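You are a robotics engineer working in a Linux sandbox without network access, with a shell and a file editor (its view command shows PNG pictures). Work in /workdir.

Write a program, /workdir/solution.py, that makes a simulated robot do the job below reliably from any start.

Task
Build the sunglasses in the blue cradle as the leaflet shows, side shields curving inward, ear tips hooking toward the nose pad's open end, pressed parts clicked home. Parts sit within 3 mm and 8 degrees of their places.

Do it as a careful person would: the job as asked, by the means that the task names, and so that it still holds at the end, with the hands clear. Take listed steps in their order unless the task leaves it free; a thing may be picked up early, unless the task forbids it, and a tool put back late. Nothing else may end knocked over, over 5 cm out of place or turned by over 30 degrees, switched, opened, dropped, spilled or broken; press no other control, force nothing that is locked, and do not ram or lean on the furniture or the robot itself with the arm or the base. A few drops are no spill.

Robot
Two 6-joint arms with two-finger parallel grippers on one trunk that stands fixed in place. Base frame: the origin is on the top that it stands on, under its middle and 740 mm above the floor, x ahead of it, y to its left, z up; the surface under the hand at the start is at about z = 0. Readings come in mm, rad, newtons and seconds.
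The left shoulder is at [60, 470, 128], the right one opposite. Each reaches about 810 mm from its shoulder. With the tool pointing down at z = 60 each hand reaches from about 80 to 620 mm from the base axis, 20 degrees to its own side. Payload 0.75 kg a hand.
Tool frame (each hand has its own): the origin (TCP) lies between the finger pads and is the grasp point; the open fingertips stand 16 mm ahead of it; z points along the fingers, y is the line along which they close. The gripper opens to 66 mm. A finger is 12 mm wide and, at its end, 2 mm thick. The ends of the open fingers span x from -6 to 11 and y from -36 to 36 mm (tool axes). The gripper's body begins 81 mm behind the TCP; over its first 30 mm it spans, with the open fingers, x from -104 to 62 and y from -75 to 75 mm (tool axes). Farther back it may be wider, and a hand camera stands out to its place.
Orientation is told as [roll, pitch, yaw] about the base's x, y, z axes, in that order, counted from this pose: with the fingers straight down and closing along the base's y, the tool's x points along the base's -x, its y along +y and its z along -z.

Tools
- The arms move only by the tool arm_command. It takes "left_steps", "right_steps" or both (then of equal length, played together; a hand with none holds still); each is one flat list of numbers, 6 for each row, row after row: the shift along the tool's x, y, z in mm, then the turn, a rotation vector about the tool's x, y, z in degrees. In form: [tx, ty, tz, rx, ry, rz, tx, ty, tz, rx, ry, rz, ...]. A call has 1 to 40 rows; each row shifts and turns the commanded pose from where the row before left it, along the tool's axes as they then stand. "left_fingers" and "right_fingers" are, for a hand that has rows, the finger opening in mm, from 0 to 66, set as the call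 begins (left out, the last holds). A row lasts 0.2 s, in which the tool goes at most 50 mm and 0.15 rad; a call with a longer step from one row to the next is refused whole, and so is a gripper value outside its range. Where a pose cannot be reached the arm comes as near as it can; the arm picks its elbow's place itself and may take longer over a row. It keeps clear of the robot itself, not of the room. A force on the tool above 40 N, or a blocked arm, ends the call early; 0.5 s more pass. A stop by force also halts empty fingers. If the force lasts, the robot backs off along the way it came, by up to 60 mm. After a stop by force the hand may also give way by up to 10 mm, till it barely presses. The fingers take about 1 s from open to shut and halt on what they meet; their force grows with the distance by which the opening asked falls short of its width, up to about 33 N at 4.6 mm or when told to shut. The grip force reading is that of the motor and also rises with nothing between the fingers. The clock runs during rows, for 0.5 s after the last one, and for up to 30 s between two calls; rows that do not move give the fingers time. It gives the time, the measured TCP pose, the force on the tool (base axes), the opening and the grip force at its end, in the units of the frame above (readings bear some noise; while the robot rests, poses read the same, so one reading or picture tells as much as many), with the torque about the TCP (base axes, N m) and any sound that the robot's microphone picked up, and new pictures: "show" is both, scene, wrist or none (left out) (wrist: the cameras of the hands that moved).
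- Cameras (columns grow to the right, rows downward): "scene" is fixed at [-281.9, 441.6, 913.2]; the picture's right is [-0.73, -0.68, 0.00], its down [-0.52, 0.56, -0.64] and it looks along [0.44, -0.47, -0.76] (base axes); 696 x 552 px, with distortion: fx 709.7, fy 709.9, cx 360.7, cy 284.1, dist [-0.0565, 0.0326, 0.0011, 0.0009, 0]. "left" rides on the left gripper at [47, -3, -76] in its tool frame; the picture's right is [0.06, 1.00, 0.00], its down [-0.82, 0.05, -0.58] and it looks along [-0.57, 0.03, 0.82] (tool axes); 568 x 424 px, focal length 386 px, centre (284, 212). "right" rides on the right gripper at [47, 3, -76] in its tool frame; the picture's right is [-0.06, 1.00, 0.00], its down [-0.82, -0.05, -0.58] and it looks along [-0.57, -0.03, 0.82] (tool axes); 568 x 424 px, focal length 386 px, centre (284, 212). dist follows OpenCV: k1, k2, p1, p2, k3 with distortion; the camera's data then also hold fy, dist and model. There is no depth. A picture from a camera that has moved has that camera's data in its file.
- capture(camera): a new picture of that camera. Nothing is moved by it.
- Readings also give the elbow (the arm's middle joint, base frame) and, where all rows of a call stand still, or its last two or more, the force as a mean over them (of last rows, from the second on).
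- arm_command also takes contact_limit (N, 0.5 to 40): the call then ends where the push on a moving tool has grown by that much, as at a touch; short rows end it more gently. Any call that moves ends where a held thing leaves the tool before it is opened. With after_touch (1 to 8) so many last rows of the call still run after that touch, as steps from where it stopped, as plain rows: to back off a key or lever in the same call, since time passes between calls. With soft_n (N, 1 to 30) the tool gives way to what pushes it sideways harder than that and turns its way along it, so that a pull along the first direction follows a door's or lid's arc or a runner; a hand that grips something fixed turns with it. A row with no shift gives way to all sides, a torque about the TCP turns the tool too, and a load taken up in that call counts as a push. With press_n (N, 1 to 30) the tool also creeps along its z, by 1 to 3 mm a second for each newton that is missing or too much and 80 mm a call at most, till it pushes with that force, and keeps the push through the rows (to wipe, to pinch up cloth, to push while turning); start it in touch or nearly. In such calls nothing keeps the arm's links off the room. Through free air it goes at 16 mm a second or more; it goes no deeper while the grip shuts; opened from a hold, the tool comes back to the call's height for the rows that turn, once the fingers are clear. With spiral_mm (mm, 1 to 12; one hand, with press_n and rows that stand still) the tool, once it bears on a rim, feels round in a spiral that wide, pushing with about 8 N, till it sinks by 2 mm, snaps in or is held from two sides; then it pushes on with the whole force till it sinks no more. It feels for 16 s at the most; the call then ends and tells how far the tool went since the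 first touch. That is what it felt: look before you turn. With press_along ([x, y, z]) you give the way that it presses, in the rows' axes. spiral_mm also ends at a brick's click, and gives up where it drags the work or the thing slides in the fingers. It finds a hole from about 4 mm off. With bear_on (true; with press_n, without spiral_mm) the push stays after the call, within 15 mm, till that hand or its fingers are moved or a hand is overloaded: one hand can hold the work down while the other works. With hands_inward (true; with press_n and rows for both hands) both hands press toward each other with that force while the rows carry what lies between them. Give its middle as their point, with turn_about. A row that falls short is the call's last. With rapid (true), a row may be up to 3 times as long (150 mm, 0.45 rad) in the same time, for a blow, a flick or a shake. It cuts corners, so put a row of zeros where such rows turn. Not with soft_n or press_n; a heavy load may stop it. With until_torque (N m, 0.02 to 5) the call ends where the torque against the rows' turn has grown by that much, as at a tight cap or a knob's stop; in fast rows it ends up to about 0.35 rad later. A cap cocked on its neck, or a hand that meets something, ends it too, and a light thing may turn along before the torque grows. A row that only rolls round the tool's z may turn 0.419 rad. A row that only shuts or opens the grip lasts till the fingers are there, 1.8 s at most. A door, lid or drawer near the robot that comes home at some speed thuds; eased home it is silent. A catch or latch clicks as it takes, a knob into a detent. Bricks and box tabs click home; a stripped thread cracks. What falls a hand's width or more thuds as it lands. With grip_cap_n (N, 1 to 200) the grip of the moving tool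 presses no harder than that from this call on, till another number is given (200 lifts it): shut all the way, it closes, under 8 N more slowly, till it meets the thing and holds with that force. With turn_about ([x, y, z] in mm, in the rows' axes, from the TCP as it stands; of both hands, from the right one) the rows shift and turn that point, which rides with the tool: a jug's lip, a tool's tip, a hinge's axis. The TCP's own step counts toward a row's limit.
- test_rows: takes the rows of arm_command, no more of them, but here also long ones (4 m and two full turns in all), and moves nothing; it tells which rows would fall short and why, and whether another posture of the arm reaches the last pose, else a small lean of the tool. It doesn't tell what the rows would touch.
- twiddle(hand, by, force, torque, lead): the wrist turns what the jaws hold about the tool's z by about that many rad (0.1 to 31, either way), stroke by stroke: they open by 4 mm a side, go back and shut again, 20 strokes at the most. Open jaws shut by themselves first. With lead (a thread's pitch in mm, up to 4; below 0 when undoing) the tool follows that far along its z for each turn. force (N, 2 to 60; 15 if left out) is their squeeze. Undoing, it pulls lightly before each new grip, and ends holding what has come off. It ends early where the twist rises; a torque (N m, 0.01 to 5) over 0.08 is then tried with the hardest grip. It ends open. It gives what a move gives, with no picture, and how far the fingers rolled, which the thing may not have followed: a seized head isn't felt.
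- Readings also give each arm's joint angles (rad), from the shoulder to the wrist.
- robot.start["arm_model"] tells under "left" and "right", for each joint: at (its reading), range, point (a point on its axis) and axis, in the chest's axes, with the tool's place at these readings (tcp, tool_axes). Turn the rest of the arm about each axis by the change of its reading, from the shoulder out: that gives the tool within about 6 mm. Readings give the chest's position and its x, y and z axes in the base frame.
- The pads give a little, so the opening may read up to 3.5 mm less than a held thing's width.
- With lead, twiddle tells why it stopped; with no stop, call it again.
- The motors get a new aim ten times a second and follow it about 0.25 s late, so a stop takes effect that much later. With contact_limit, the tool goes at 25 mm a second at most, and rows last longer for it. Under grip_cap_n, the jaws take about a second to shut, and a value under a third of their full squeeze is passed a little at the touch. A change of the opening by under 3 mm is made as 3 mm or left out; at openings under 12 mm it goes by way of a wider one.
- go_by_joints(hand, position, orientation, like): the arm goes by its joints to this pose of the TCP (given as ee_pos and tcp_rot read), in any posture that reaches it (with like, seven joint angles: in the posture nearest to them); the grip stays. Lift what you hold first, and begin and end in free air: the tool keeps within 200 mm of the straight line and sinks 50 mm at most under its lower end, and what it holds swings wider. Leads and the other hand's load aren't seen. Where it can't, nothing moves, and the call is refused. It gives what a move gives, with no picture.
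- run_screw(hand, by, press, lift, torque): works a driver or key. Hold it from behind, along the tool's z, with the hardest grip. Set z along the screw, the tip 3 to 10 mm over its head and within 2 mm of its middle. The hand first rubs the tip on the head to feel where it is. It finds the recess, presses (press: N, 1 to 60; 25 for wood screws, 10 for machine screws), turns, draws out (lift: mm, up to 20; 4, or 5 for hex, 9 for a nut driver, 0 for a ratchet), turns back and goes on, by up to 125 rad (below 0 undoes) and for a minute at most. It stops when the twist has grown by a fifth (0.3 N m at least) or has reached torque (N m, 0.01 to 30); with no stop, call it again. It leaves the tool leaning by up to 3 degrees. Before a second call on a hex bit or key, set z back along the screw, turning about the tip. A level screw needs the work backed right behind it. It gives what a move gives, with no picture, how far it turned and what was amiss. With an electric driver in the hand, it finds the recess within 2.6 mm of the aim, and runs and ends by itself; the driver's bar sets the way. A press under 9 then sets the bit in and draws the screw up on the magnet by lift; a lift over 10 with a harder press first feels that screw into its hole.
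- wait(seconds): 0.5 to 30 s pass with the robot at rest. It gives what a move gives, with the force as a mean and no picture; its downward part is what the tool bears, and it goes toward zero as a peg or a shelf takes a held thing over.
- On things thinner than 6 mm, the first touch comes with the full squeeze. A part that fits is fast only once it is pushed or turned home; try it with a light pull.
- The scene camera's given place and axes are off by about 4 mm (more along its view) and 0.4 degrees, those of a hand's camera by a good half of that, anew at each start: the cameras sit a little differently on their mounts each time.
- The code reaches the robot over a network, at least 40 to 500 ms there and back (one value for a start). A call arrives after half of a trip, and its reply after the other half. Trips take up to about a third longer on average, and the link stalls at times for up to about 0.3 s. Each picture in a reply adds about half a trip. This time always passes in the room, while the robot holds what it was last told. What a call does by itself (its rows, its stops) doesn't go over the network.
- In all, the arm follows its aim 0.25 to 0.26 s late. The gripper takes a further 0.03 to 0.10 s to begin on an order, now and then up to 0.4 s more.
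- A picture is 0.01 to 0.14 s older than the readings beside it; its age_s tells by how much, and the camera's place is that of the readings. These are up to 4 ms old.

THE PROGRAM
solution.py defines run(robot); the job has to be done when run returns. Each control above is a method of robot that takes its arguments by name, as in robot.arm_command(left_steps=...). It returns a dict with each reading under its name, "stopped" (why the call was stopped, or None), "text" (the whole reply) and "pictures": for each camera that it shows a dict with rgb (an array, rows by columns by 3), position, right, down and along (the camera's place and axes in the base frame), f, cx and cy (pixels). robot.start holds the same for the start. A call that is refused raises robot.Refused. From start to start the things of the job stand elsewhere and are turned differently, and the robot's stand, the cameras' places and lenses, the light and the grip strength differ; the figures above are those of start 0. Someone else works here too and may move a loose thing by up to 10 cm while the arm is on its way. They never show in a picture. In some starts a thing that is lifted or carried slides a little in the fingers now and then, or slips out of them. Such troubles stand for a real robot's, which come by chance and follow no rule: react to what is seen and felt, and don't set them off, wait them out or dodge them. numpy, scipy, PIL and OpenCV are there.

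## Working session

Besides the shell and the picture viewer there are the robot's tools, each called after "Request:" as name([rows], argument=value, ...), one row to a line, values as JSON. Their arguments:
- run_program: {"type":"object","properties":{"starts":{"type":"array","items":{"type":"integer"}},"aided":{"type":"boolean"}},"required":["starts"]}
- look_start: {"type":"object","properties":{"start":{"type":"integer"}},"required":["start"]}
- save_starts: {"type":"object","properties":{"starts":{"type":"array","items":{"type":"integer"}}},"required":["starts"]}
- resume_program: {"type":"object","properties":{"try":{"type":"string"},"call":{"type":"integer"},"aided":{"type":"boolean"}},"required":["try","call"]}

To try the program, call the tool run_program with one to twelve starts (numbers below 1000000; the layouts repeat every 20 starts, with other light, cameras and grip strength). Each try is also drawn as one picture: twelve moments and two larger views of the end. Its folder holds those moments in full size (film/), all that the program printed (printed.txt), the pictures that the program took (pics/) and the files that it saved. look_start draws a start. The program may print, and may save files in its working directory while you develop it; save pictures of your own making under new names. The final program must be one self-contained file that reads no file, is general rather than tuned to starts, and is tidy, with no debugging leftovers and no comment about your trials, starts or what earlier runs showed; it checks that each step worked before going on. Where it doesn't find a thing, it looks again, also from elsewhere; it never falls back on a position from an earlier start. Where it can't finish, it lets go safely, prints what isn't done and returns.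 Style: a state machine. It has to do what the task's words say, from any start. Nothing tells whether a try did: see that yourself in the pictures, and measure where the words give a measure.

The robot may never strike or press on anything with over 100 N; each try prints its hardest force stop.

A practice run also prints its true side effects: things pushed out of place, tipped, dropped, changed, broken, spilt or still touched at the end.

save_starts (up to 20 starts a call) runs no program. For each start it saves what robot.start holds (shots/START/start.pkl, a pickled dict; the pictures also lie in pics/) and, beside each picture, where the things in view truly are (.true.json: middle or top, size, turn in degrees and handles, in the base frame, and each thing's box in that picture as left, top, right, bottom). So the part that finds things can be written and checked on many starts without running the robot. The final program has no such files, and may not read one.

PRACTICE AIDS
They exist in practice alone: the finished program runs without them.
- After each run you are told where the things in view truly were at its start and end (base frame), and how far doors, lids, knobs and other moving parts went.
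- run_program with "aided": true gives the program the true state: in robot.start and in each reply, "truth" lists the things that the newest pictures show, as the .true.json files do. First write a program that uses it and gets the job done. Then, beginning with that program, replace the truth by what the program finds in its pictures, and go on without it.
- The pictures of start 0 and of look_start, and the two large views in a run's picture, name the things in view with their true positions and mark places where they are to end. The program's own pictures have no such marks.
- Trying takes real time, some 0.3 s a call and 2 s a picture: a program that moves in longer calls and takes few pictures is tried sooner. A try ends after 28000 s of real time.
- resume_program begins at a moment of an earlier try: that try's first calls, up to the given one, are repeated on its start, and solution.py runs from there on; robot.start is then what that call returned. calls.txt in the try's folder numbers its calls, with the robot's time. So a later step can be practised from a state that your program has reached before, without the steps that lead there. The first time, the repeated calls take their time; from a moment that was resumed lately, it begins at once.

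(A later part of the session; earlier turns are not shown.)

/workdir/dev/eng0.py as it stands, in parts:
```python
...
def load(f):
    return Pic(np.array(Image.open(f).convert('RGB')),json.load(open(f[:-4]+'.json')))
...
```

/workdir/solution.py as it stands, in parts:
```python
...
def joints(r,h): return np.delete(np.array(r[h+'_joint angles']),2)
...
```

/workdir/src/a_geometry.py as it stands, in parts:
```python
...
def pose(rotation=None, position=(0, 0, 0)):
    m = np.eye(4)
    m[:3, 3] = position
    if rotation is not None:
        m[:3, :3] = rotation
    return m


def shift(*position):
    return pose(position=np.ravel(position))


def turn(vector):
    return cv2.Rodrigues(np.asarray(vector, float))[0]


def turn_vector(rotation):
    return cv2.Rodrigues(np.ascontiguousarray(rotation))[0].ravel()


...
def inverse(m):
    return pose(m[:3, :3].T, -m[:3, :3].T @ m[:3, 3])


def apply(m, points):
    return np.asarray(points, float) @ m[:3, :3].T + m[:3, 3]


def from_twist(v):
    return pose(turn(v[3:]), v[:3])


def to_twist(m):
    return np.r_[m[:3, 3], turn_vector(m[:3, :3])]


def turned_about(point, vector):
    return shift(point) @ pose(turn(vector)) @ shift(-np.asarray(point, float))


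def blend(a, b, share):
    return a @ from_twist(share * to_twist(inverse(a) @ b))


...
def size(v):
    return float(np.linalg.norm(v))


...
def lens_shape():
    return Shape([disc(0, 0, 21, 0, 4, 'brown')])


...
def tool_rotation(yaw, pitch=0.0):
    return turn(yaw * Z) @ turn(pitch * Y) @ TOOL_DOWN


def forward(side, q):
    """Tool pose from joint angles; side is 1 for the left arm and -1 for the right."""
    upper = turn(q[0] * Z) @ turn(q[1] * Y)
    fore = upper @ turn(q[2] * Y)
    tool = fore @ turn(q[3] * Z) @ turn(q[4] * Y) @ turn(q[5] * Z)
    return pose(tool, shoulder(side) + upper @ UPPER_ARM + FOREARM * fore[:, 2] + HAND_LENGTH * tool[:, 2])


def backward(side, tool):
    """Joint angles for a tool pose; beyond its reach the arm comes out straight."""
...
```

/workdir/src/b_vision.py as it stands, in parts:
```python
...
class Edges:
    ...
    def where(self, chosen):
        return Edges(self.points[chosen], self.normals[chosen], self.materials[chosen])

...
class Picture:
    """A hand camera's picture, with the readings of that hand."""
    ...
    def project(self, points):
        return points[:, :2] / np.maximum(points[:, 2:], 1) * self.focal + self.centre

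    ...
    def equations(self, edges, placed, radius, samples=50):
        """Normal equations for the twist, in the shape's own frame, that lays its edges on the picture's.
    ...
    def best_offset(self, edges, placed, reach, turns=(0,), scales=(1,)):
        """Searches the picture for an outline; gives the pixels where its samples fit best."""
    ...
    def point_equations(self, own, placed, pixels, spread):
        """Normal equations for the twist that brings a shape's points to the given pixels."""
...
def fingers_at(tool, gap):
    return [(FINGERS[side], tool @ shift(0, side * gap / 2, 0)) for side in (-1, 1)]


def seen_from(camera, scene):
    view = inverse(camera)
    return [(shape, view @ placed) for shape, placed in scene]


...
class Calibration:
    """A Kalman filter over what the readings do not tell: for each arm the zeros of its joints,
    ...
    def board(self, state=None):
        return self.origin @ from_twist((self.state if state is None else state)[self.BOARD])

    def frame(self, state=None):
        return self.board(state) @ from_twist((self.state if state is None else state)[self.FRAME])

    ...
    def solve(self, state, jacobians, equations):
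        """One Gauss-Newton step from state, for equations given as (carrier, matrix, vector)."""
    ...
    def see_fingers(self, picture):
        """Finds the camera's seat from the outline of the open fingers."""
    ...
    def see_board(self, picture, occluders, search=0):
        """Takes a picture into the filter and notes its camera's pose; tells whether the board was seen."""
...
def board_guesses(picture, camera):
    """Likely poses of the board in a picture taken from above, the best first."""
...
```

```bash
cd /workdir/src; cat > c_fit.py <<'E'


# ---------------------------------------------------------------- parts in pictures

@dataclass
class View:
    """A picture, its camera's pose, and the other things that may show in it."""
    picture: Picture
    camera: np.ndarray
    others: list

    def edges(self, shape, placed):
        scene = seen_from(self.camera, [(shape, placed), *self.others])
        return self.picture.edges(scene, 0), scene[0][1]


def stiffness(spread, axes=np.eye(4)):
    """Information on a part's twist, from spreads along other axes (their pose in the part)."""
    back = inverse(axes)
    carry = np.kron(np.eye(2), back[:3, :3])
    carry[:3, 3:] = np.cross(back[:3, 3], back[:3, :3].T).T
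    return carry.T @ np.diag(1 / np.square(spread)) @ carry


def refine(shape, guess, information, views, radii=(6, 4, 3, 2, 2), search=0, start=None):
    """Fits a shape's edges to the views, held near a guess by its information."""
    placed = guess if start is None else start
    for radius in ((0, *radii) if search else radii):
        matrix, vector = information.copy(), -information @ to_twist(inverse(guess) @ placed)
        for view in views:
            edges, seen = view.edges(shape, placed)
            if len(edges.points) < 4:
                continue
            if radius:
                more = view.picture.equations(edges, seen, radius)
            else:
                pixels = view.picture.best_offset(edges, seen, search, np.arange(-6, 7, 3) * DEG)
                more = view.picture.point_equations(edges.points, seen, pixels, 1.0)
            matrix, vector = matrix + more[0], vector + more[1]
        placed = placed @ from_twist(np.linalg.solve(matrix, vector))
    return placed


def agreement(shape, placed, views, within=1.0):
    """The share of a shape's outline that the views show in its place, and the number of samples."""
    agreed = []
    for view in views:
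        edges, seen = view.edges(shape, placed)
        agreed += list(view.picture.agreement(edges.where(edges.outline), seen, within))
    return (np.mean(agreed) if agreed else 0.0), len(agreed)
E
cat > d_arm.py <<'E'


# ---------------------------------------------------------------- arms

class Trouble(Exception):
    """A step did not work; the state machine tries it again."""


class Arm:
    """One arm: its readings, the pose last commanded, and moves to true poses."""

    def __init__(self, robot, name, calibration):
        self.robot, self.name, self.calibration = robot, name, calibration
        self.side = 1 if name == 'left' else -1
        self.take(robot.start)
        self.aim = self.reading

    def take(self, reply):
        roll, pitch, yaw = reply[self.name + '_tcp_rot']
        rotation = turn(yaw * Z) @ turn(pitch * Y) @ turn(roll * X) @ TOOL_DOWN
        self.reading = pose(rotation, reply[self.name + '_ee_pos'])
        self.gap = reply[self.name + '_finger_gap']
        self.force = np.array(reply[self.name + '_force'], float)
        self.reply = reply

    @property
    def tool(self):
        return self.calibration.tool(self.side, self.reading)

    def reading_at(self, tool):
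        return forward(self.side, self.calibration.joints(self.side, tool))

    def send(self, aims, opening=None, **options):
        """Plays one row for each commanded pose; tells whether all were played."""
        for first in range(0, len(aims), 40):
            rows, aim = [], self.aim
            for target in aims[first:first + 40]:
                rows += list(to_twist(inverse(aim) @ target) / [1, 1, 1, DEG, DEG, DEG])
                aim = target
            options[self.name + '_steps'] = [round(float(value), 4) for value in rows]
            if opening is not None:
                options[self.name + '_fingers'] = float(opening)
            try:
                self.take(self.robot.arm_command(**options))
            except self.robot.Refused as refusal:
                raise Trouble(f'a move was refused: {refusal}') from refusal
            if self.reply['stopped'] or 'as far as the arm can' in self.reply['text']:
                self.aim = self.reading
                return False
            self.aim = aim
        return True

    def line(self, aim, stride=25.0):
        """Commanded poses along a straight line."""
        move = to_twist(inverse(self.aim) @ aim)
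        count = int(max(size(move[:3]) / stride, size(move[3:]) / 0.12)) + 1
        return [blend(self.aim, aim, (k + 1) / count) for k in range(count)]

    def corrected(self, tool, point=FINGERTIP, gain=1.0):
        """The commanded pose that takes out what is missing to a true pose, at a point of the tool."""
        target = self.reading_at(tool)
        missing = turn_vector(target[:3, :3] @ self.reading[:3, :3].T)
        missing *= 0.7 if size(missing) < 1.5 * DEG else 1.0
        return (shift(gain * (apply(target, point) - apply(self.reading, point)))
                @ turned_about(apply(self.aim, point), missing) @ self.aim)

    def error(self, tool, point=FINGERTIP):
        return apply(tool, point) - apply(self.tool, point)

    def slide(self, tool, point=FINGERTIP, stride=12.0, **options):
        """One straight move toward a true pose."""
        return self.send(self.line(self.corrected(tool, point), stride), **options)

    def settle(self, tool, point=FINGERTIP, across=0.5, height=0.7, tries=8):
        """Moves until a point of the tool is at its true place within the tolerances."""
        for _ in range(tries):
            error = self.error(tool, point)
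            if size(error[:2]) < across and abs(error[2]) < height:
                return True
            if not self.send(self.line(self.corrected(tool, point, 0.85), 8.0)):
                return False
        return False

    def grip(self, opening, **options):
        self.send([self.aim] * (2 + int(abs(self.gap - opening) / 14)), opening, **options)

    def picture(self):
        """A picture from this hand's camera, with the readings that belong to it."""
        if self.name not in (self.reply.get('pictures') or {}):
            self.send([self.aim], show='wrist')
        return Picture(self.reply['pictures'].pop(self.name), self.side, self.reading, self.gap)
E
cd /workdir; cat > dev/exp_base.py <<'E'


import pickle, time
np.set_printoptions(precision=2,suppress=True,linewidth=200)
def overlay(pic,scene,name,ks=None):
    im=cv2.resize(np.ascontiguousarray(pic.rgb),None,fx=2,fy=2,interpolation=cv2.INTER_CUBIC)
    for k in (ks if ks is not None else range(len(scene))):
        e=pic.edges(scene,k)
        for p,o in zip(pic.project(apply(scene[k][1],e.points)),e.outline):
            cv2.circle(im,tuple(int(v) for v in ((p+.5)*2-.5)*16),12,(255,0,255) if o else (0,255,0),-1,cv2.LINE_AA,4)
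    cv2.imwrite(name+'.jpg',im[::-1,::-1,::-1],[1,92])
def viewpose(target,dist,yaw,pitch):
    R=tool_rotation(yaw*DEG,pitch*DEG); return pose(R,np.array(target)-R@(MOUNTS[1][:3,3]*[1,0,1]+MOUNTS[1][:3,2]*[1,0,1]*dist))
def tipat(p,yaw=0,pitch=0): return pose(tool_rotation(yaw*DEG,pitch*DEG),p)@shift(-FINGERTIP)
class Lab:
    def __init__(s,robot):
        s.robot=robot; s.cal=Calibration(); s.arms={h:Arm(robot,h,s.cal) for h in('left','right')}; s.n=0; s.things={}; s.held={}; s.pics=[]
    def occl(s,tool,board): return [(sh,board@M) for sh,M in s.things.values()]+[(sh,tool@M) for sh,M in s.held.values()]
    def jgo(s,a,*tools,**kw):
        q=backward(a.side,a.aim); aims=[]
        for t in tools:
            q1=s.cal.joints(a.side,t); d=to_twist(inverse(forward(a.side,q))@forward(a.side,q1))
            n=int(max(size(d[:3])/25,np.abs(q1-q).max()/.09,size(d[3:])/.1))+1
            aims+=[forward(a.side,q+(q1-q)*(k+1)/n) for k in range(n)]; q=q1
        ok=a.send(aims+[aims[-1]],**kw); s.say(a,'jgo')
    def say(s,a,tag):
        t=a.reply['text']; extra=[l for l in t.split('\n') if not l.startswith(('left','right','chest','time_s'))]
        print(f"{tag:12s} t={a.reply['time_s']} tip {apply(inverse(s.cal.frame())@a.tool,FINGERTIP)} lag {a.aim[:3,3]-a.reading[:3,3]} F {a.force} gap {a.gap} gf {a.reply[a.name+'_grasp_force']}",a.reply['stopped'] or '',extra or '')
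    def truth(s,a,key):
        a.send([a.aim],show='wrist')
        for t in a.reply.get('truth',[]):
            if key in t['name']: print('   truth',t)
    def look(s,a,tag='',search=0):
        pic=a.picture(); ok=s.cal.see_board(pic,s.occl,search); s.n+=1; pic.name=f'o{s.n:03d}_{tag}'
        print('look',pic.name,ok,round(pic.share,2),'play',s.cal.state[s.cal.PLAY[a.side]]*[1,1,1,57,57,57],'board',s.cal.board()[:2,3],'frame',s.cal.state[42:44])
        s.pics.append((pic,s.cal.board(),s.cal.frame(),dict(s.things),dict(s.held),s.cal.state.copy())); s.draw(pic); return pic
    def statics(s,pic): return [(BOARD,s.cal.board()),(FRAME,s.cal.frame()),*fingers_at(pic.tool,pic.gap),(TABLE,np.eye(4))]
    def draw(s,pic): overlay(pic,seen_from(pic.camera,s.statics(pic)+s.occl(pic.tool,s.cal.board())),pic.name)
    def fit(s,pic,key,spread,search=12):
        held=key in s.held; D=s.held if held else s.things; sh,M=D.pop(key); par=pic.tool if held else s.cal.board()
        v=View(pic,pic.camera,s.statics(pic)+s.occl(pic.tool,s.cal.board()))
        axes=inverse(M)@shift(FINGERTIP) if held else np.eye(4)
        N=refine(sh,par@M,stiffness(spread,axes),[v],search=search); D[key]=(sh,inverse(par)@N); s.draw(pic)
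        d=to_twist(inverse(axes)@inverse(M)@D[key][1]@axes)
        print('  fit',key,'change',d*[1,1,1,57,57,57],'in frame',to_twist(inverse(s.cal.frame())@N)*[1,1,1,57,57,57],agreement(sh,N,[v])); return D[key][1]
    def begin(s,hands=('right',)):
        first=True
        for h in hands:
            a=s.arms[h]; s.jgo(a,viewpose([185,90*a.side,0],350,0,35),show='wrist'); pic=a.picture(); print('fingers',s.cal.see_fingers(pic))
            if first: s.cal.origin=board_guesses(pic,pic.reading@MOUNTS[a.side])[0]
            print(s.cal.see_board(pic,s.occl,50),pic.share); first=False
            s.jgo(a,viewpose(apply(s.cal.board(),[0,50*a.side,20]),230,0,10),show='wrist'); s.look(a,'cal',20)
            if len(hands)>1: s.jgo(a,tipat([260,400*a.side,220]))
    def save(s): pickle.dump([({k:v for k,v in vars(p).items() if k!='smooth'},b,f,{k:v[1] for k,v in t.items()},{k:v[1] for k,v in h.items()},x) for p,b,f,t,h,x in s.pics],open('pics.pkl','wb'))
E
cat > dev/e1.py <<'E'
def run(robot):
    L=Lab(robot); L.begin(); a=L.arms['right']; cal=L.cal
    lens=lens_shape(); L.things['lens']=(lens,shift(-75,-130,21))
    B=cal.board
    g=lambda z:B()@L.things['lens'][1]@tipat([0,0,z])
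    L.jgo(a,g(40),opening=54,show='wrist'); pic=L.look(a,'lens'); L.fit(pic,'lens',[2,2,.2,.01,.01,.01])
    a.slide(g(12)); L.say(a,'slide'); a.settle(g(10),height=3); L.say(a,'hover'); pic=L.look(a,'lens'); L.fit(pic,'lens',[2,2,.2,.01,.01,.01])
    print(a.settle(g(0.8))); L.say(a,'down')
    a.grip(0); L.say(a,'shut')
    L.held['lens']=(lens,inverse(a.tool)@B()@L.things.pop('lens')[1]); print(L.held['lens'][1])
    pic=L.look(a,'shut'); L.fit(pic,'lens',[1,.5,1,.02,.05,.01])
    a.slide(shift(0,0,35)@a.tool); L.say(a,'lift'); pic=L.look(a,'lift'); L.fit(pic,'lens',[1,.5,1,.02,.05,.01])
    def t(z):
        M=L.held['lens'][1]; c=apply(M,[0,0,0]); return cal.frame()@pose(tool_rotation(0),[0,-34,z])@shift(-c)
    L.jgo(a,t(50)); a.slide(t(32)); L.say(a,'over'); pic=L.look(a,'over'); L.fit(pic,'lens',[.5,.3,.5,.02,.05,.01])
    a.settle(t(26),across=.4); L.say(a,'near'); pic=L.look(a,'near'); L.fit(pic,'lens',[.5,.3,.5,.02,.05,.01])
    a.settle(t(25),across=.4); L.say(a,'near')
    for k in range(8):
        e=a.error(t(20)); a.send([shift(.7*e[0],.7*e[1],-1.2)@a.aim]); L.say(a,'step')
    pic=L.look(a,'in'); L.fit(pic,'lens',[.5,.3,.5,.02,.05,.01])
    a.grip(50); L.say(a,'open')
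    L.things['lens']=(lens,inverse(B())@pic.tool@L.held.pop('lens')[1])
    a.slide(shift(0,0,30)@a.tool); pic=L.look(a,'left'); L.fit(pic,'lens',[1,1,1,.05,.05,.01]); L.truth(a,'lens')
    a.grip(0); a.settle(cal.frame()@tipat([0,-34,29]),across=1,height=1.5); L.say(a,'topress')
    for k in range(16):
        a.send(a.line(shift(0,0,-4)@a.aim,2)); L.say(a,'press')
        if 'click' in a.reply['text']: break
    a.slide(shift(0,0,45)@a.tool,opening=66); a.settle(cal.frame()@tipat([0,-34,50]),across=3,height=5); pic=L.look(a,'done'); L.fit(pic,'lens',[1,1,1,.05,.05,.01]); L.truth(a,'lens')
    L.save()
E
cat > mk.sh <<'E'
cd /workdir; cat src/[a-d]_*.py dev/exp_base.py $1 > solution.py; python3 -m py_compile solution.py
E
sh mk.sh dev/e1.py
```

```text
(no output)
```

Request:
run_program(starts=[0], aided=true)

```text
start 0: the program ran to its end; ended at 103 s after 85 calls; force stops 2, the hardest at 47 N; side effects: none; picture: runs/008_start0/film.png
truly, at the start (base frame, mm): black side shield middle [132.0, 35.0, 20.0], turned 50.0 degrees; black side shield middle [261.0, 64.0, 20.0], turned 47.0 degrees; brown lens middle [120.0, 100.0, 23.0], turned -90.0 degrees; red temple arm middle [230.0, -163.0, 59.0], turned -90.0 degrees; yellow ear tip middle [222.0, 175.0, 39.0], turned -90.0 degrees; brown lens middle [120.0, -160.0, 23.0], turned -90.0 degrees; blue temple arm middle [230.0, 107.0, 59.0], turned -90.0 degrees; green ear tip middle [222.0, -235.0, 39.0], turned -90.0 degrees; orange nose pad middle [265.0, 193.0, 14.0], turned -91.0 degrees; white frame front middle [195.0, -30.0, 24.0], turned -90.0 degrees; sunglasses board middle [175.0, -30.0, 17.0], turned -90.0 degrees; sunglasses leaflet middle [514.0, -69.0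, 133.0], turned -79.0 degrees
truly, at the end (base frame, mm): black side shield middle [132.0, 34.0, 20.0], turned 50.0 degrees; black side shield middle [261.0, 62.0, 20.0], turned 46.0 degrees; brown lens middle [120.0, 98.0, 23.0], turned -90.0 degrees; yellow ear tip middle [222.0, 173.0, 39.0], turned -90.0 degrees; brown lens middle [195.0, -66.0, 23.0], turned -92.0 degrees; blue temple arm middle [230.0, 103.0, 59.0], turned -90.0 degrees; green ear tip middle [222.0, -237.0, 39.0], turned -90.0 degrees; orange nose pad middle [265.0, 191.0, 14.0], turned -91.0 degrees; white frame front middle [195.0, -32.0, 24.0], turned -90.0 degrees; sunglasses board middle [175.0, -32.0, 17.0], turned -90.0 degrees; sunglasses leaflet middle [514.0, -69.0, 133.0], turned -79.0 degrees
ght hand): the force on the tool passed its limit at 47 N (the readings are from after the stop); the commanded pose is now the measured one ['stops so far: 1, the hardest at 47 N', 'stopped in row 3 (right hand): the force on the tool passed its limit at 47 N (the readings are from after the stop); the commanded pose is now the measured one']
press        t=87.6 tip [  0.7  -29.57  24.93] lag [ 0.  -0.6 -4.2] F [-2.2 -3.4  6.5] gap 0.4 gf 0.9  ['stops so far: 1, the hardest at 47 N']
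press        t=89.0 tip [  0.62 -29.16  24.84] lag [ 0.1 -1.  -8.1] F [-0.4  0.6 15.5] gap 0.8 gf 2.4  ['stops so far: 1, the hardest at 47 N']
press        t=90.3 tip [  0.7  -29.01  24.83] lag [  0.1  -1.1 -12.1] F [-1.1 -4.2 19.4] gap 1.2 gf 2.9  ['stops so far: 1, the hardest at 47 N']
press        t=91.7 tip [  0.68 -28.63  24.65] lag [  0.2  -1.4 -15.9] F [-1.3 -5.6 24.3] gap 1.6 gf 4.4  ['stops so far: 1, the hardest at 47 N']
press        t=92.8 tip [  0.69 -28.52  24.55] lag [  0.2  -1.5 -19.8] F [-3.4 -9.5 34.4] gap 1.6 gf 4.8  ['stops so far: 1, the hardest at 47 N']
press        t=94.3 tip [  0.8  -28.55  24.74] lag [0. 0. 0.] F [ 0.5 -2.   2.2] gap 1.2 gf 1.4 stopped in row 2 (right hand): the force on the tool passed its limit at 46 N (the readings are from after the stop); the commanded pose is now the measured one ['stops so far: 2, the hardest at 47 N', 'stopped in row 2 (right hand): the force on the tool passed its limit at 46 N (the readings are from after the stop); the commanded pose is now the measured one']
press        t=95.4 tip [  0.8  -28.45  24.74] lag [ 0.  -0.1 -4. ] F [-1.  -0.5  7.2] gap 1.6 gf 1.3  ['stops so far: 2, the hardest at 47 N']
press        t=96.8 tip [  0.84 -28.13  24.74] lag [-0.  -0.4 -8. ] F [-1.7 -4.2 13.5] gap 2.0 gf 2.9  ['stops so far: 2, the hardest at 47 N']
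press        t=97.9 tip [  0.95 -27.85  24.54] lag [ -0.   -0.6 -11.8] F [-2.2 -2.9 19.5] gap 2.3 gf 4.8  ['stops so far: 2, the hardest at 47 N']
look o010_done True 0.87 play [-0.42 -0.28  0.05 -0.07  0.02  0.18] board [186.54 -27.92] frame [ 0.14 -0.19]
  fit lens change [ 1.11  0.18 -2.99  1.3   8.12  0.01] in frame [  0.06 -33.99  19.23   0.01  -1.95  -0.07] (np.float64(1.0), 58)
   truth {'name': 'brown lens', 'centre': [120.0, 98.0, 23.0], 'size': [42.0, 42.0, 4.0], 'yaw': -90.0, 'tilt': 0, 'foot_top_z': [21.0, 25.0]}
   truth {'name': 'brown lens', 'centre': [195.0, -66.0, 23.0], 'size': [42.0, 42.0, 4.0], 'yaw': -92.0, 'tilt': 0, 'foot_top_z': [21.0, 25.0]}
```

```bash
cd /workdir; d=$(ls -d runs/* | tail -1); echo $d; cat $d/printed.txt; ls $d
```

```text
runs/008_start0
jgo          t=2.9 tip [166.84 -89.95 246.16] lag [ 0.82 -0.2   3.11] F [ 9.7 14.7  6.7] gap 65.9 gf 0.1  
fingers True
True 0.9630350194552529
jgo          t=5.8 tip [-67.51 -51.03 127.11] lag [-2.61  1.4   2.83] F [ 3.8 13.1  1.7] gap 65.9 gf 0.0  
look o001_cal True 0.86 play [ 0.08 -0.11 -0.01  0.05 -0.15  0.05] board [188.16 -26.24] frame [0.05 0.07]
jgo          t=8.3 tip [ -74.16 -130.25   58.54] lag [-0.9   0.11  2.44] F [ 2.5 10.7 -0.2] gap 53.8 gf 0.1  
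look o002_lens True 0.86 play [ 0.15 -0.08  0.12 -0.14 -0.3   0.05] board [188.78 -26.45] frame [0.03 0.09]
  fit lens change [-0.06  0.09 -0.9   0.16  1.65 -0.02] in frame [ -75.12 -129.98   20.08    0.16    1.65   -0.03] (np.float64(1.0), 76)
slide        t=10.0 tip [ -75.37 -128.49   39.96] lag [-0.15 -1.31 -5.64] F [0.4 1.2 4. ] gap 53.8 gf 0.0  
hover        t=18.0 tip [ -75.54 -128.45   29.8 ] lag [0.12 0.26 0.8 ] F [ 1.5  6.2 -2.4] gap 53.8 gf 0.1  
look o003_lens True 0.86 play [-0.13  0.02  0.42 -0.1  -0.4   0.01] board [188.78 -26.17] frame [0.03 0.09]
  fit lens change [ 0.03 -0.09 -0.37  0.08 -0.08 -0.01] in frame [ -75.12 -130.06   19.7     0.24    1.57   -0.05] (np.float64(1.0), 76)
False
down         t=26.9 tip [ -75.9  -130.52   20.36] lag [ 0.35  0.63 -0.5 ] F [-1.6 -4.3 -1.1] gap 53.8 gf 0.0  
shut         t=28.9 tip [ -75.49 -130.15   20.73] lag [-0.05  0.23 -0.9 ] F [ 0.4 -3.6  0.5] gap 40.6 gf 33.2  
[[-1.    0.    0.    3.  ]
 [ 0.    1.   -0.    0.09]
 [-0.   -0.   -1.   16.72]
 [ 0.    0.    0.    1.  ]]
look o004_shut True 0.88 play [-0.11 -0.    0.54 -0.12 -0.42  0.01] board [188.94 -26.07] frame [0.03 0.09]
  fit lens change [-0.53 -0.11  0.03  0.03 -0.89  0.04] in frame [ -74.53 -130.12   19.49    0.24    0.67   -0.08] (np.float64(0.9545454545454546), 66)
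lift         t=31.4 tip [ -75.79 -132.48   49.8 ] lag [0.19 2.33 4.9 ] F [-0.6  2.  -7.4] gap 40.6 gf 32.8  
look o005_lift True 0.83 play [ 0.05 -0.15  0.44 -0.09 -0.43  0.04] board [189.22 -26.26] frame [0.02 0.1 ]
  fit lens change [-0.05 -0.01  0.16 -0.05 -0.41 -0.  ] in frame [ -75.09 -132.57   49.04   -0.35    0.45    0.27] (np.float64(0.9545454545454546), 66)
jgo          t=34.8 tip [ -1.82 -34.11  51.34] lag [ 0.92  0.17 -0.19] F [ -3.7 -11.   -0.8] gap 40.6 gf 32.8  
over         t=36.0 tip [  0.67 -30.95  38.09] lag [-0.67 -2.77 -5.16] F [ 0.1 -0.1  4.4] gap 40.6 gf 32.8  
look o006_over True 0.83 play [-0.37 -0.11  0.09  0.07 -0.2   0.07] board [188.4  -26.31] frame [0.07 0.09]
  fit lens change [ 0.07  0.03 -0.19  0.02  0.43 -0.  ] in frame [  2.81 -31.72  37.26   0.48  -1.13  -0.07] (np.float64(0.9393939393939394), 66)
near         t=45.2 tip [ -1.42 -33.24  25.67] lag [-0.42  2.32  7.03] F [ 0.7  5.2 -3.5] gap 40.6 gf 32.8  
look o007_near True 0.91 play [-0.36 -0.25 -0.2   0.13 -0.07  0.04] board [187.32 -26.22] frame [0.09 0.03]
  fit lens change [-0.   -0.03  0.04 -0.07  0.13  0.03] in frame [ -0.3  -33.31  25.16   0.28  -0.62   0.04] (np.float64(0.9393939393939394), 66)
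near         t=54.2 tip [ -0.77 -32.74  27.54] lag [-1.11  1.17  1.03] F [0.8 4.4 0.3] gap 40.6 gf 32.9  
step         t=55.1 tip [ -0.59 -32.21  27.53] lag [-1.3  -0.2  -0.17] F [1.7 5.7 0.1] gap 40.6 gf 33.3  
step         t=56.1 tip [ -0.59 -31.87  26.95] lag [-1.51 -1.75 -0.77] F [ 0.7  4.1 -0.7] gap 40.6 gf 32.1  
step         t=57.0 tip [ -1.12 -33.62  25.05] lag [-1.21 -1.53 -0.07] F [2.6 9.  0.5] gap 40.6 gf 33.2  
step         t=58.1 tip [ -1.01 -33.52  24.95] lag [-1.18 -1.88 -1.17] F [2.1 5.2 0. ] gap 40.6 gf 33.8  
step         t=59.0 tip [ -1.36 -33.82  24.43] lag [-0.71 -1.9  -1.87] F [ 3.9 11.3  3.8] gap 40.6 gf 33.2  
step         t=60.0 tip [ -1.35 -33.81  24.44] lag [-0.4  -2.   -3.07] F [2.5 9.7 6. ] gap 40.6 gf 32.7  
step         t=61.0 tip [ -1.45 -33.77  24.56] lag [-0.   -2.11 -4.37] F [1.7 9.2 7. ] gap 40.6 gf 32.8  
step         t=61.9 tip [ -1.38 -33.73  24.54] lag [ 0.37 -2.25 -5.57] F [2.  6.6 9. ] gap 40.6 gf 33.0  
look o008_in True 0.91 play [-0.59 -0.21 -0.09  0.12 -0.13  0.04] board [187.24 -26.13] frame [0.12 0.02]
  fit lens change [-0.   -0.01  0.01  0.15 -0.04 -0.02] in frame [ -0.06 -33.64  23.34   1.16  -1.33  -0.13] (np.float64(0.9696969696969697), 66)
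open         t=64.6 tip [ -0.83 -32.22  25.02] lag [ 0.27 -3.65 -6.17] F [1.3 6.2 4.7] gap 49.9 gf 0.0  
look o009_left True 0.92 play [-0.45 -0.16 -0.04  0.   -0.07  0.03] board [187.15 -28.27] frame [ 0.28 -0.2 ]
  fit lens change [-1.57 -0.69 -1.29 -2.46 -8.74  0.04] in frame [ -1.58 -34.1   21.99  -1.28 -10.07   0.09] (np.float64(0.746031746031746), 63)
   truth {'name': 'brown lens', 'centre': [120.0, 98.0, 23.0], 'size': [42.0, 42.0, 4.0], 'yaw': -90.0, 'tilt': 0, 'foot_top_z': [21.0, 25.0]}
   truth {'name': 'brown lens', 'centre': [195.0, -66.0, 24.0], 'size': [42.0, 42.0, 4.0], 'yaw': -92.0, 'tilt': 0, 'foot_top_z': [22.0, 26.0]}
topress      t=77.1 tip [  0.3  -34.12  29.43] lag [-1.77  1.45 -2.9 ] F [-2.6 -9.9 -1.4] gap 0.0 gf 25.8  
press        t=78.4 tip [  0.13 -33.23  26.48] lag [-1.57  0.55 -3.9 ] F [-2.1 -2.4  2.4] gap 0.0 gf 25.7  
press        t=79.5 tip [  0.56 -31.05  25.63] lag [-1.87 -1.45 -7.  ] F [ 0.8  3.5 10.3] gap 0.0 gf 25.5  
press        t=80.7 tip [  0.43 -30.4   26.02] lag [ -1.67  -2.05 -11.4 ] F [-0.7  0.1 16. ] gap 0.0 gf 25.4  
press        t=82.0 tip [  0.35 -30.16  25.93] lag [ -1.57  -2.25 -15.3 ] F [-2.6 -3.6 22.4] gap 0.0 gf 25.4  
press        t=83.4 tip [  0.37 -30.48  24.54] lag [ -1.57  -1.95 -17.9 ] F [ -2.6 -10.8  26.9] gap 0.0 gf 25.7  ['heard: snap']
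press        t=84.8 tip [  0.55 -30.33  24.53] lag [ -1.67  -2.05 -21.9 ] F [-2.9 -7.9 35.6] gap 0.0 gf 26.4  
press        t=86.2 tip [  0.65 -30.22  24.73] lag [0. 0. 0.] F [-0.7  0.5  1.3] gap 0.0 gf 0.1 stopped in row 3 (right hand): the force on the tool passed its limit at 47 N (the readings are from after the stop); the commanded pose is now the measured one ['stops so far: 1, the hardest at 47 N', 'stopped in row 3 (right hand): the force on the tool passed its limit at 47 N (the readings are from after the stop); the commanded pose is now the measured one']
press        t=87.6 tip [  0.7  -29.57  24.93] lag [ 0.  -0.6 -4.2] F [-2.2 -3.4  6.5] gap 0.4 gf 0.9  ['stops so far: 1, the hardest at 47 N']
press        t=89.0 tip [  0.62 -29.16  24.84] lag [ 0.1 -1.  -8.1] F [-0.4  0.6 15.5] gap 0.8 gf 2.4  ['stops so far: 1, the hardest at 47 N']
press        t=90.3 tip [  0.7  -29.01  24.83] lag [  0.1  -1.1 -12.1] F [-1.1 -4.2 19.4] gap 1.2 gf 2.9  ['stops so far: 1, the hardest at 47 N']
press        t=91.7 tip [  0.68 -28.63  24.65] lag [  0.2  -1.4 -15.9] F [-1.3 -5.6 24.3] gap 1.6 gf 4.4  ['stops so far: 1, the hardest at 47 N']
press        t=92.8 tip [  0.69 -28.52  24.55] lag [  0.2  -1.5 -19.8] F [-3.4 -9.5 34.4] gap 1.6 gf 4.8  ['stops so far: 1, the hardest at 47 N']
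press        t=94.3 tip [  0.8  -28.55  24.74] lag [0. 0. 0.] F [ 0.5 -2.   2.2] gap 1.2 gf 1.4 stopped in row 2 (right hand): the force on the tool passed its limit at 46 N (the readings are from after the stop); the commanded pose is now the measured one ['stops so far: 2, the hardest at 47 N', 'stopped in row 2 (right hand): the force on the tool passed its limit at 46 N (the readings are from after the stop); the commanded pose is now the measured one']
press        t=95.4 tip [  0.8  -28.45  24.74] lag [ 0.  -0.1 -4. ] F [-1.  -0.5  7.2] gap 1.6 gf 1.3  ['stops so far: 2, the hardest at 47 N']
press        t=96.8 tip [  0.84 -28.13  24.74] lag [-0.  -0.4 -8. ] F [-1.7 -4.2 13.5] gap 2.0 gf 2.9  ['stops so far: 2, the hardest at 47 N']
press        t=97.9 tip [  0.95 -27.85  24.54] lag [ -0.   -0.6 -11.8] F [-2.2 -2.9 19.5] gap 2.3 gf 4.8  ['stops so far: 2, the hardest at 47 N']
look o010_done True 0.87 play [-0.42 -0.28  0.05 -0.07  0.02  0.18] board [186.54 -27.92] frame [ 0.14 -0.19]
  fit lens change [ 1.11  0.18 -2.99  1.3   8.12  0.01] in frame [  0.06 -33.99  19.23   0.01  -1.95  -0.07] (np.float64(1.0), 58)
   truth {'name': 'brown lens', 'centre': [120.0, 98.0, 23.0], 'size': [42.0, 42.0, 4.0], 'yaw': -90.0, 'tilt': 0, 'foot_top_z': [21.0, 25.0]}
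   truth {'name': 'brown lens', 'centre': [195.0, -66.0, 23.0], 'size': [42.0, 42.0, 4.0], 'yaw': -92.0, 'tilt': 0, 'foot_top_z': [21.0, 25.0]}
calls.txt
film
film.png
o001_cal.jpg
o002_lens.jpg
o003_lens.jpg
o004_shut.jpg
o005_lift.jpg
o006_over.jpg
o007_near.jpg
o008_in.jpg
o009_left.jpg
o010_done.jpg
pics
pics.pkl
printed.txt
solution.py
```

```bash
cd /workdir; cat > dev/e2.py <<'E'
def run(robot):
    L=Lab(robot); a=L.arms['right']
    L.jgo(a,tipat([170,-40,150])); L.jgo(a,tipat([170,-40,110]))
    q0=backward(a.side,a.aim); D=[]
    def put(tag,qs,**kw):
        a.send([forward(a.side,q0+np.array(q)*1e-3) for q in qs],**kw); D.append((tag,a.reply['time_s'],np.array(qs[-1],float),(backward(a.side,a.reading)-q0)*1e3,a.force,(np.delete(a.reply['right_joint angles'],2)*[1,1,1,1,1,1]-q0)*1e3))
    one=np.ones(6); c=0
    for s,n in((0,3),(2,20),(-2,30),(2,20),(-5,10),(5,10),(-1,25)):
        for k in range(n): c+=s; put(f'ramp{s}',[one*c])
    for amp in(20,12):
      for tgt in(0,3,1,6,-4,-3,10,9):
        seq=[tgt+amp*(-1)**k*(1-k/8) for k in range(9)]
        put(f'dith{amp}',[one*v for v in seq])
    for d in(25,-25):
      for tgt in(0,3,1,6,-4,-3,10,9):
        put(f'from{d}',[one*(tgt+d)]*2+[one*(tgt+d*f) for f in(.6,.3,.1,0)])
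    pickle.dump(D,open('d.pkl','wb'))
E
sh mk.sh dev/e2.py
```

```text
(no output)
```

Request:
run_program(starts=[0], aided=true)

```text
start 0: the program ran to its end; ended at 192 s after 152 calls; force stops 0; side effects: none; picture: runs/009_start0/film.png
truly, at the start (base frame, mm): black side shield middle [132.0, 35.0, 20.0], turned 50.0 degrees; black side shield middle [261.0, 64.0, 20.0], turned 47.0 degrees; brown lens middle [120.0, 100.0, 23.0], turned -90.0 degrees; red temple arm middle [230.0, -163.0, 59.0], turned -90.0 degrees; yellow ear tip middle [222.0, 175.0, 39.0], turned -90.0 degrees; brown lens middle [120.0, -160.0, 23.0], turned -90.0 degrees; blue temple arm middle [230.0, 107.0, 59.0], turned -90.0 degrees; green ear tip middle [222.0, -235.0, 39.0], turned -90.0 degrees; orange nose pad middle [265.0, 193.0, 14.0], turned -91.0 degrees; white frame front middle [195.0, -30.0, 24.0], turned -90.0 degrees; sunglasses board middle [175.0, -30.0, 17.0], turned -90.0 degrees; sunglasses leaflet middle [514.0, -69.0, 133.0], turned -79.0 degrees
truly, at the end (base frame, mm): black side shield middle [132.0, 35.0, 20.0], turned 50.0 degrees; black side shield middle [261.0, 64.0, 20.0], turned 47.0 degrees; brown lens middle [120.0, 100.0, 23.0], turned -90.0 degrees; red temple arm middle [230.0, -163.0, 59.0], turned -90.0 degrees; yellow ear tip middle [222.0, 175.0, 39.0], turned -90.0 degrees; brown lens middle [120.0, -160.0, 23.0], turned -90.0 degrees; blue temple arm middle [230.0, 107.0, 59.0], turned -90.0 degrees; green ear tip middle [222.0, -235.0, 39.0], turned -90.0 degrees; orange nose pad middle [265.0, 193.0, 14.0], turned -91.0 degrees; white frame front middle [195.0, -30.0, 24.0], turned -90.0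 degrees; sunglasses board middle [175.0, -30.0, 17.0], turned -90.0 degrees; sunglasses leaflet middle [514.0, -69.0, 133.0], turned -79.0 degrees
jgo          t=3.3 tip [169.55 -40.6  145.99] lag [0.5 0.4 4. ] F [ 4.7 15.7  4. ] gap 65.9 gf 0.1  
jgo          t=4.7 tip [169.74 -39.02 117.17] lag [ 0.4 -0.8 -7.2] F [0.1 0.9 5.4] gap 65.9 gf 0.0
```

```bash
cd /workdir; d=$(ls -d runs/* | tail -1); cat > dev/plot.py <<'E'
import numpy as np,cv2
def plot(series,out,w=1500,h=260):
    ims=[]
    for name,ys in series:
        im=np.full((h,w,3),255,np.uint8); lo=min(np.min(y) for y in ys); hi=max(np.max(y) for y in ys)+1e-9
        f=lambda v:int(h-10-(v-lo)/(hi-lo)*(h-20))
        st=10**np.floor(np.log10(hi-lo)); st=st/2 if (hi-lo)/st<3 else st
        for g in np.arange(np.ceil(lo/st)*st,hi,st): cv2.line(im,(0,f(g)),(w,f(g)),(220,220,220)); cv2.putText(im,f'{g:.3g}',(0,f(g)),0,.4,(0,0,0))
        for y,c in zip(ys,[(200,0,0),(0,0,220),(0,150,0),(150,0,150)]):
            P=np.array([(30+k*(w-40)/(len(y)-1),f(v)) for k,v in enumerate(y)],np.int32); cv2.polylines(im,[P],False,c,1,cv2.LINE_AA)
            for p in P: cv2.circle(im,tuple(int(v) for v in p),2,c,-1)
        cv2.putText(im,name,(40,15),0,.5,(0,0,0)); ims.append(im)
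    cv2.imwrite(out,np.vstack(ims))
E
python3 - <<E
import pickle,sys,numpy as np
sys.path.insert(0,'dev'); from plot import plot
D=pickle.load(open('$d/d.pkl','rb')); C=np.array([d[2] for d in D]); Q=np.array([d[3] for d in D])
plot([(f'q{j+1}',[C[:,j],Q[:,j],Q[:,j]-C[:,j]]) for j in range(6)],'/tmp/a.png')
E
```

```text
(no output)
```

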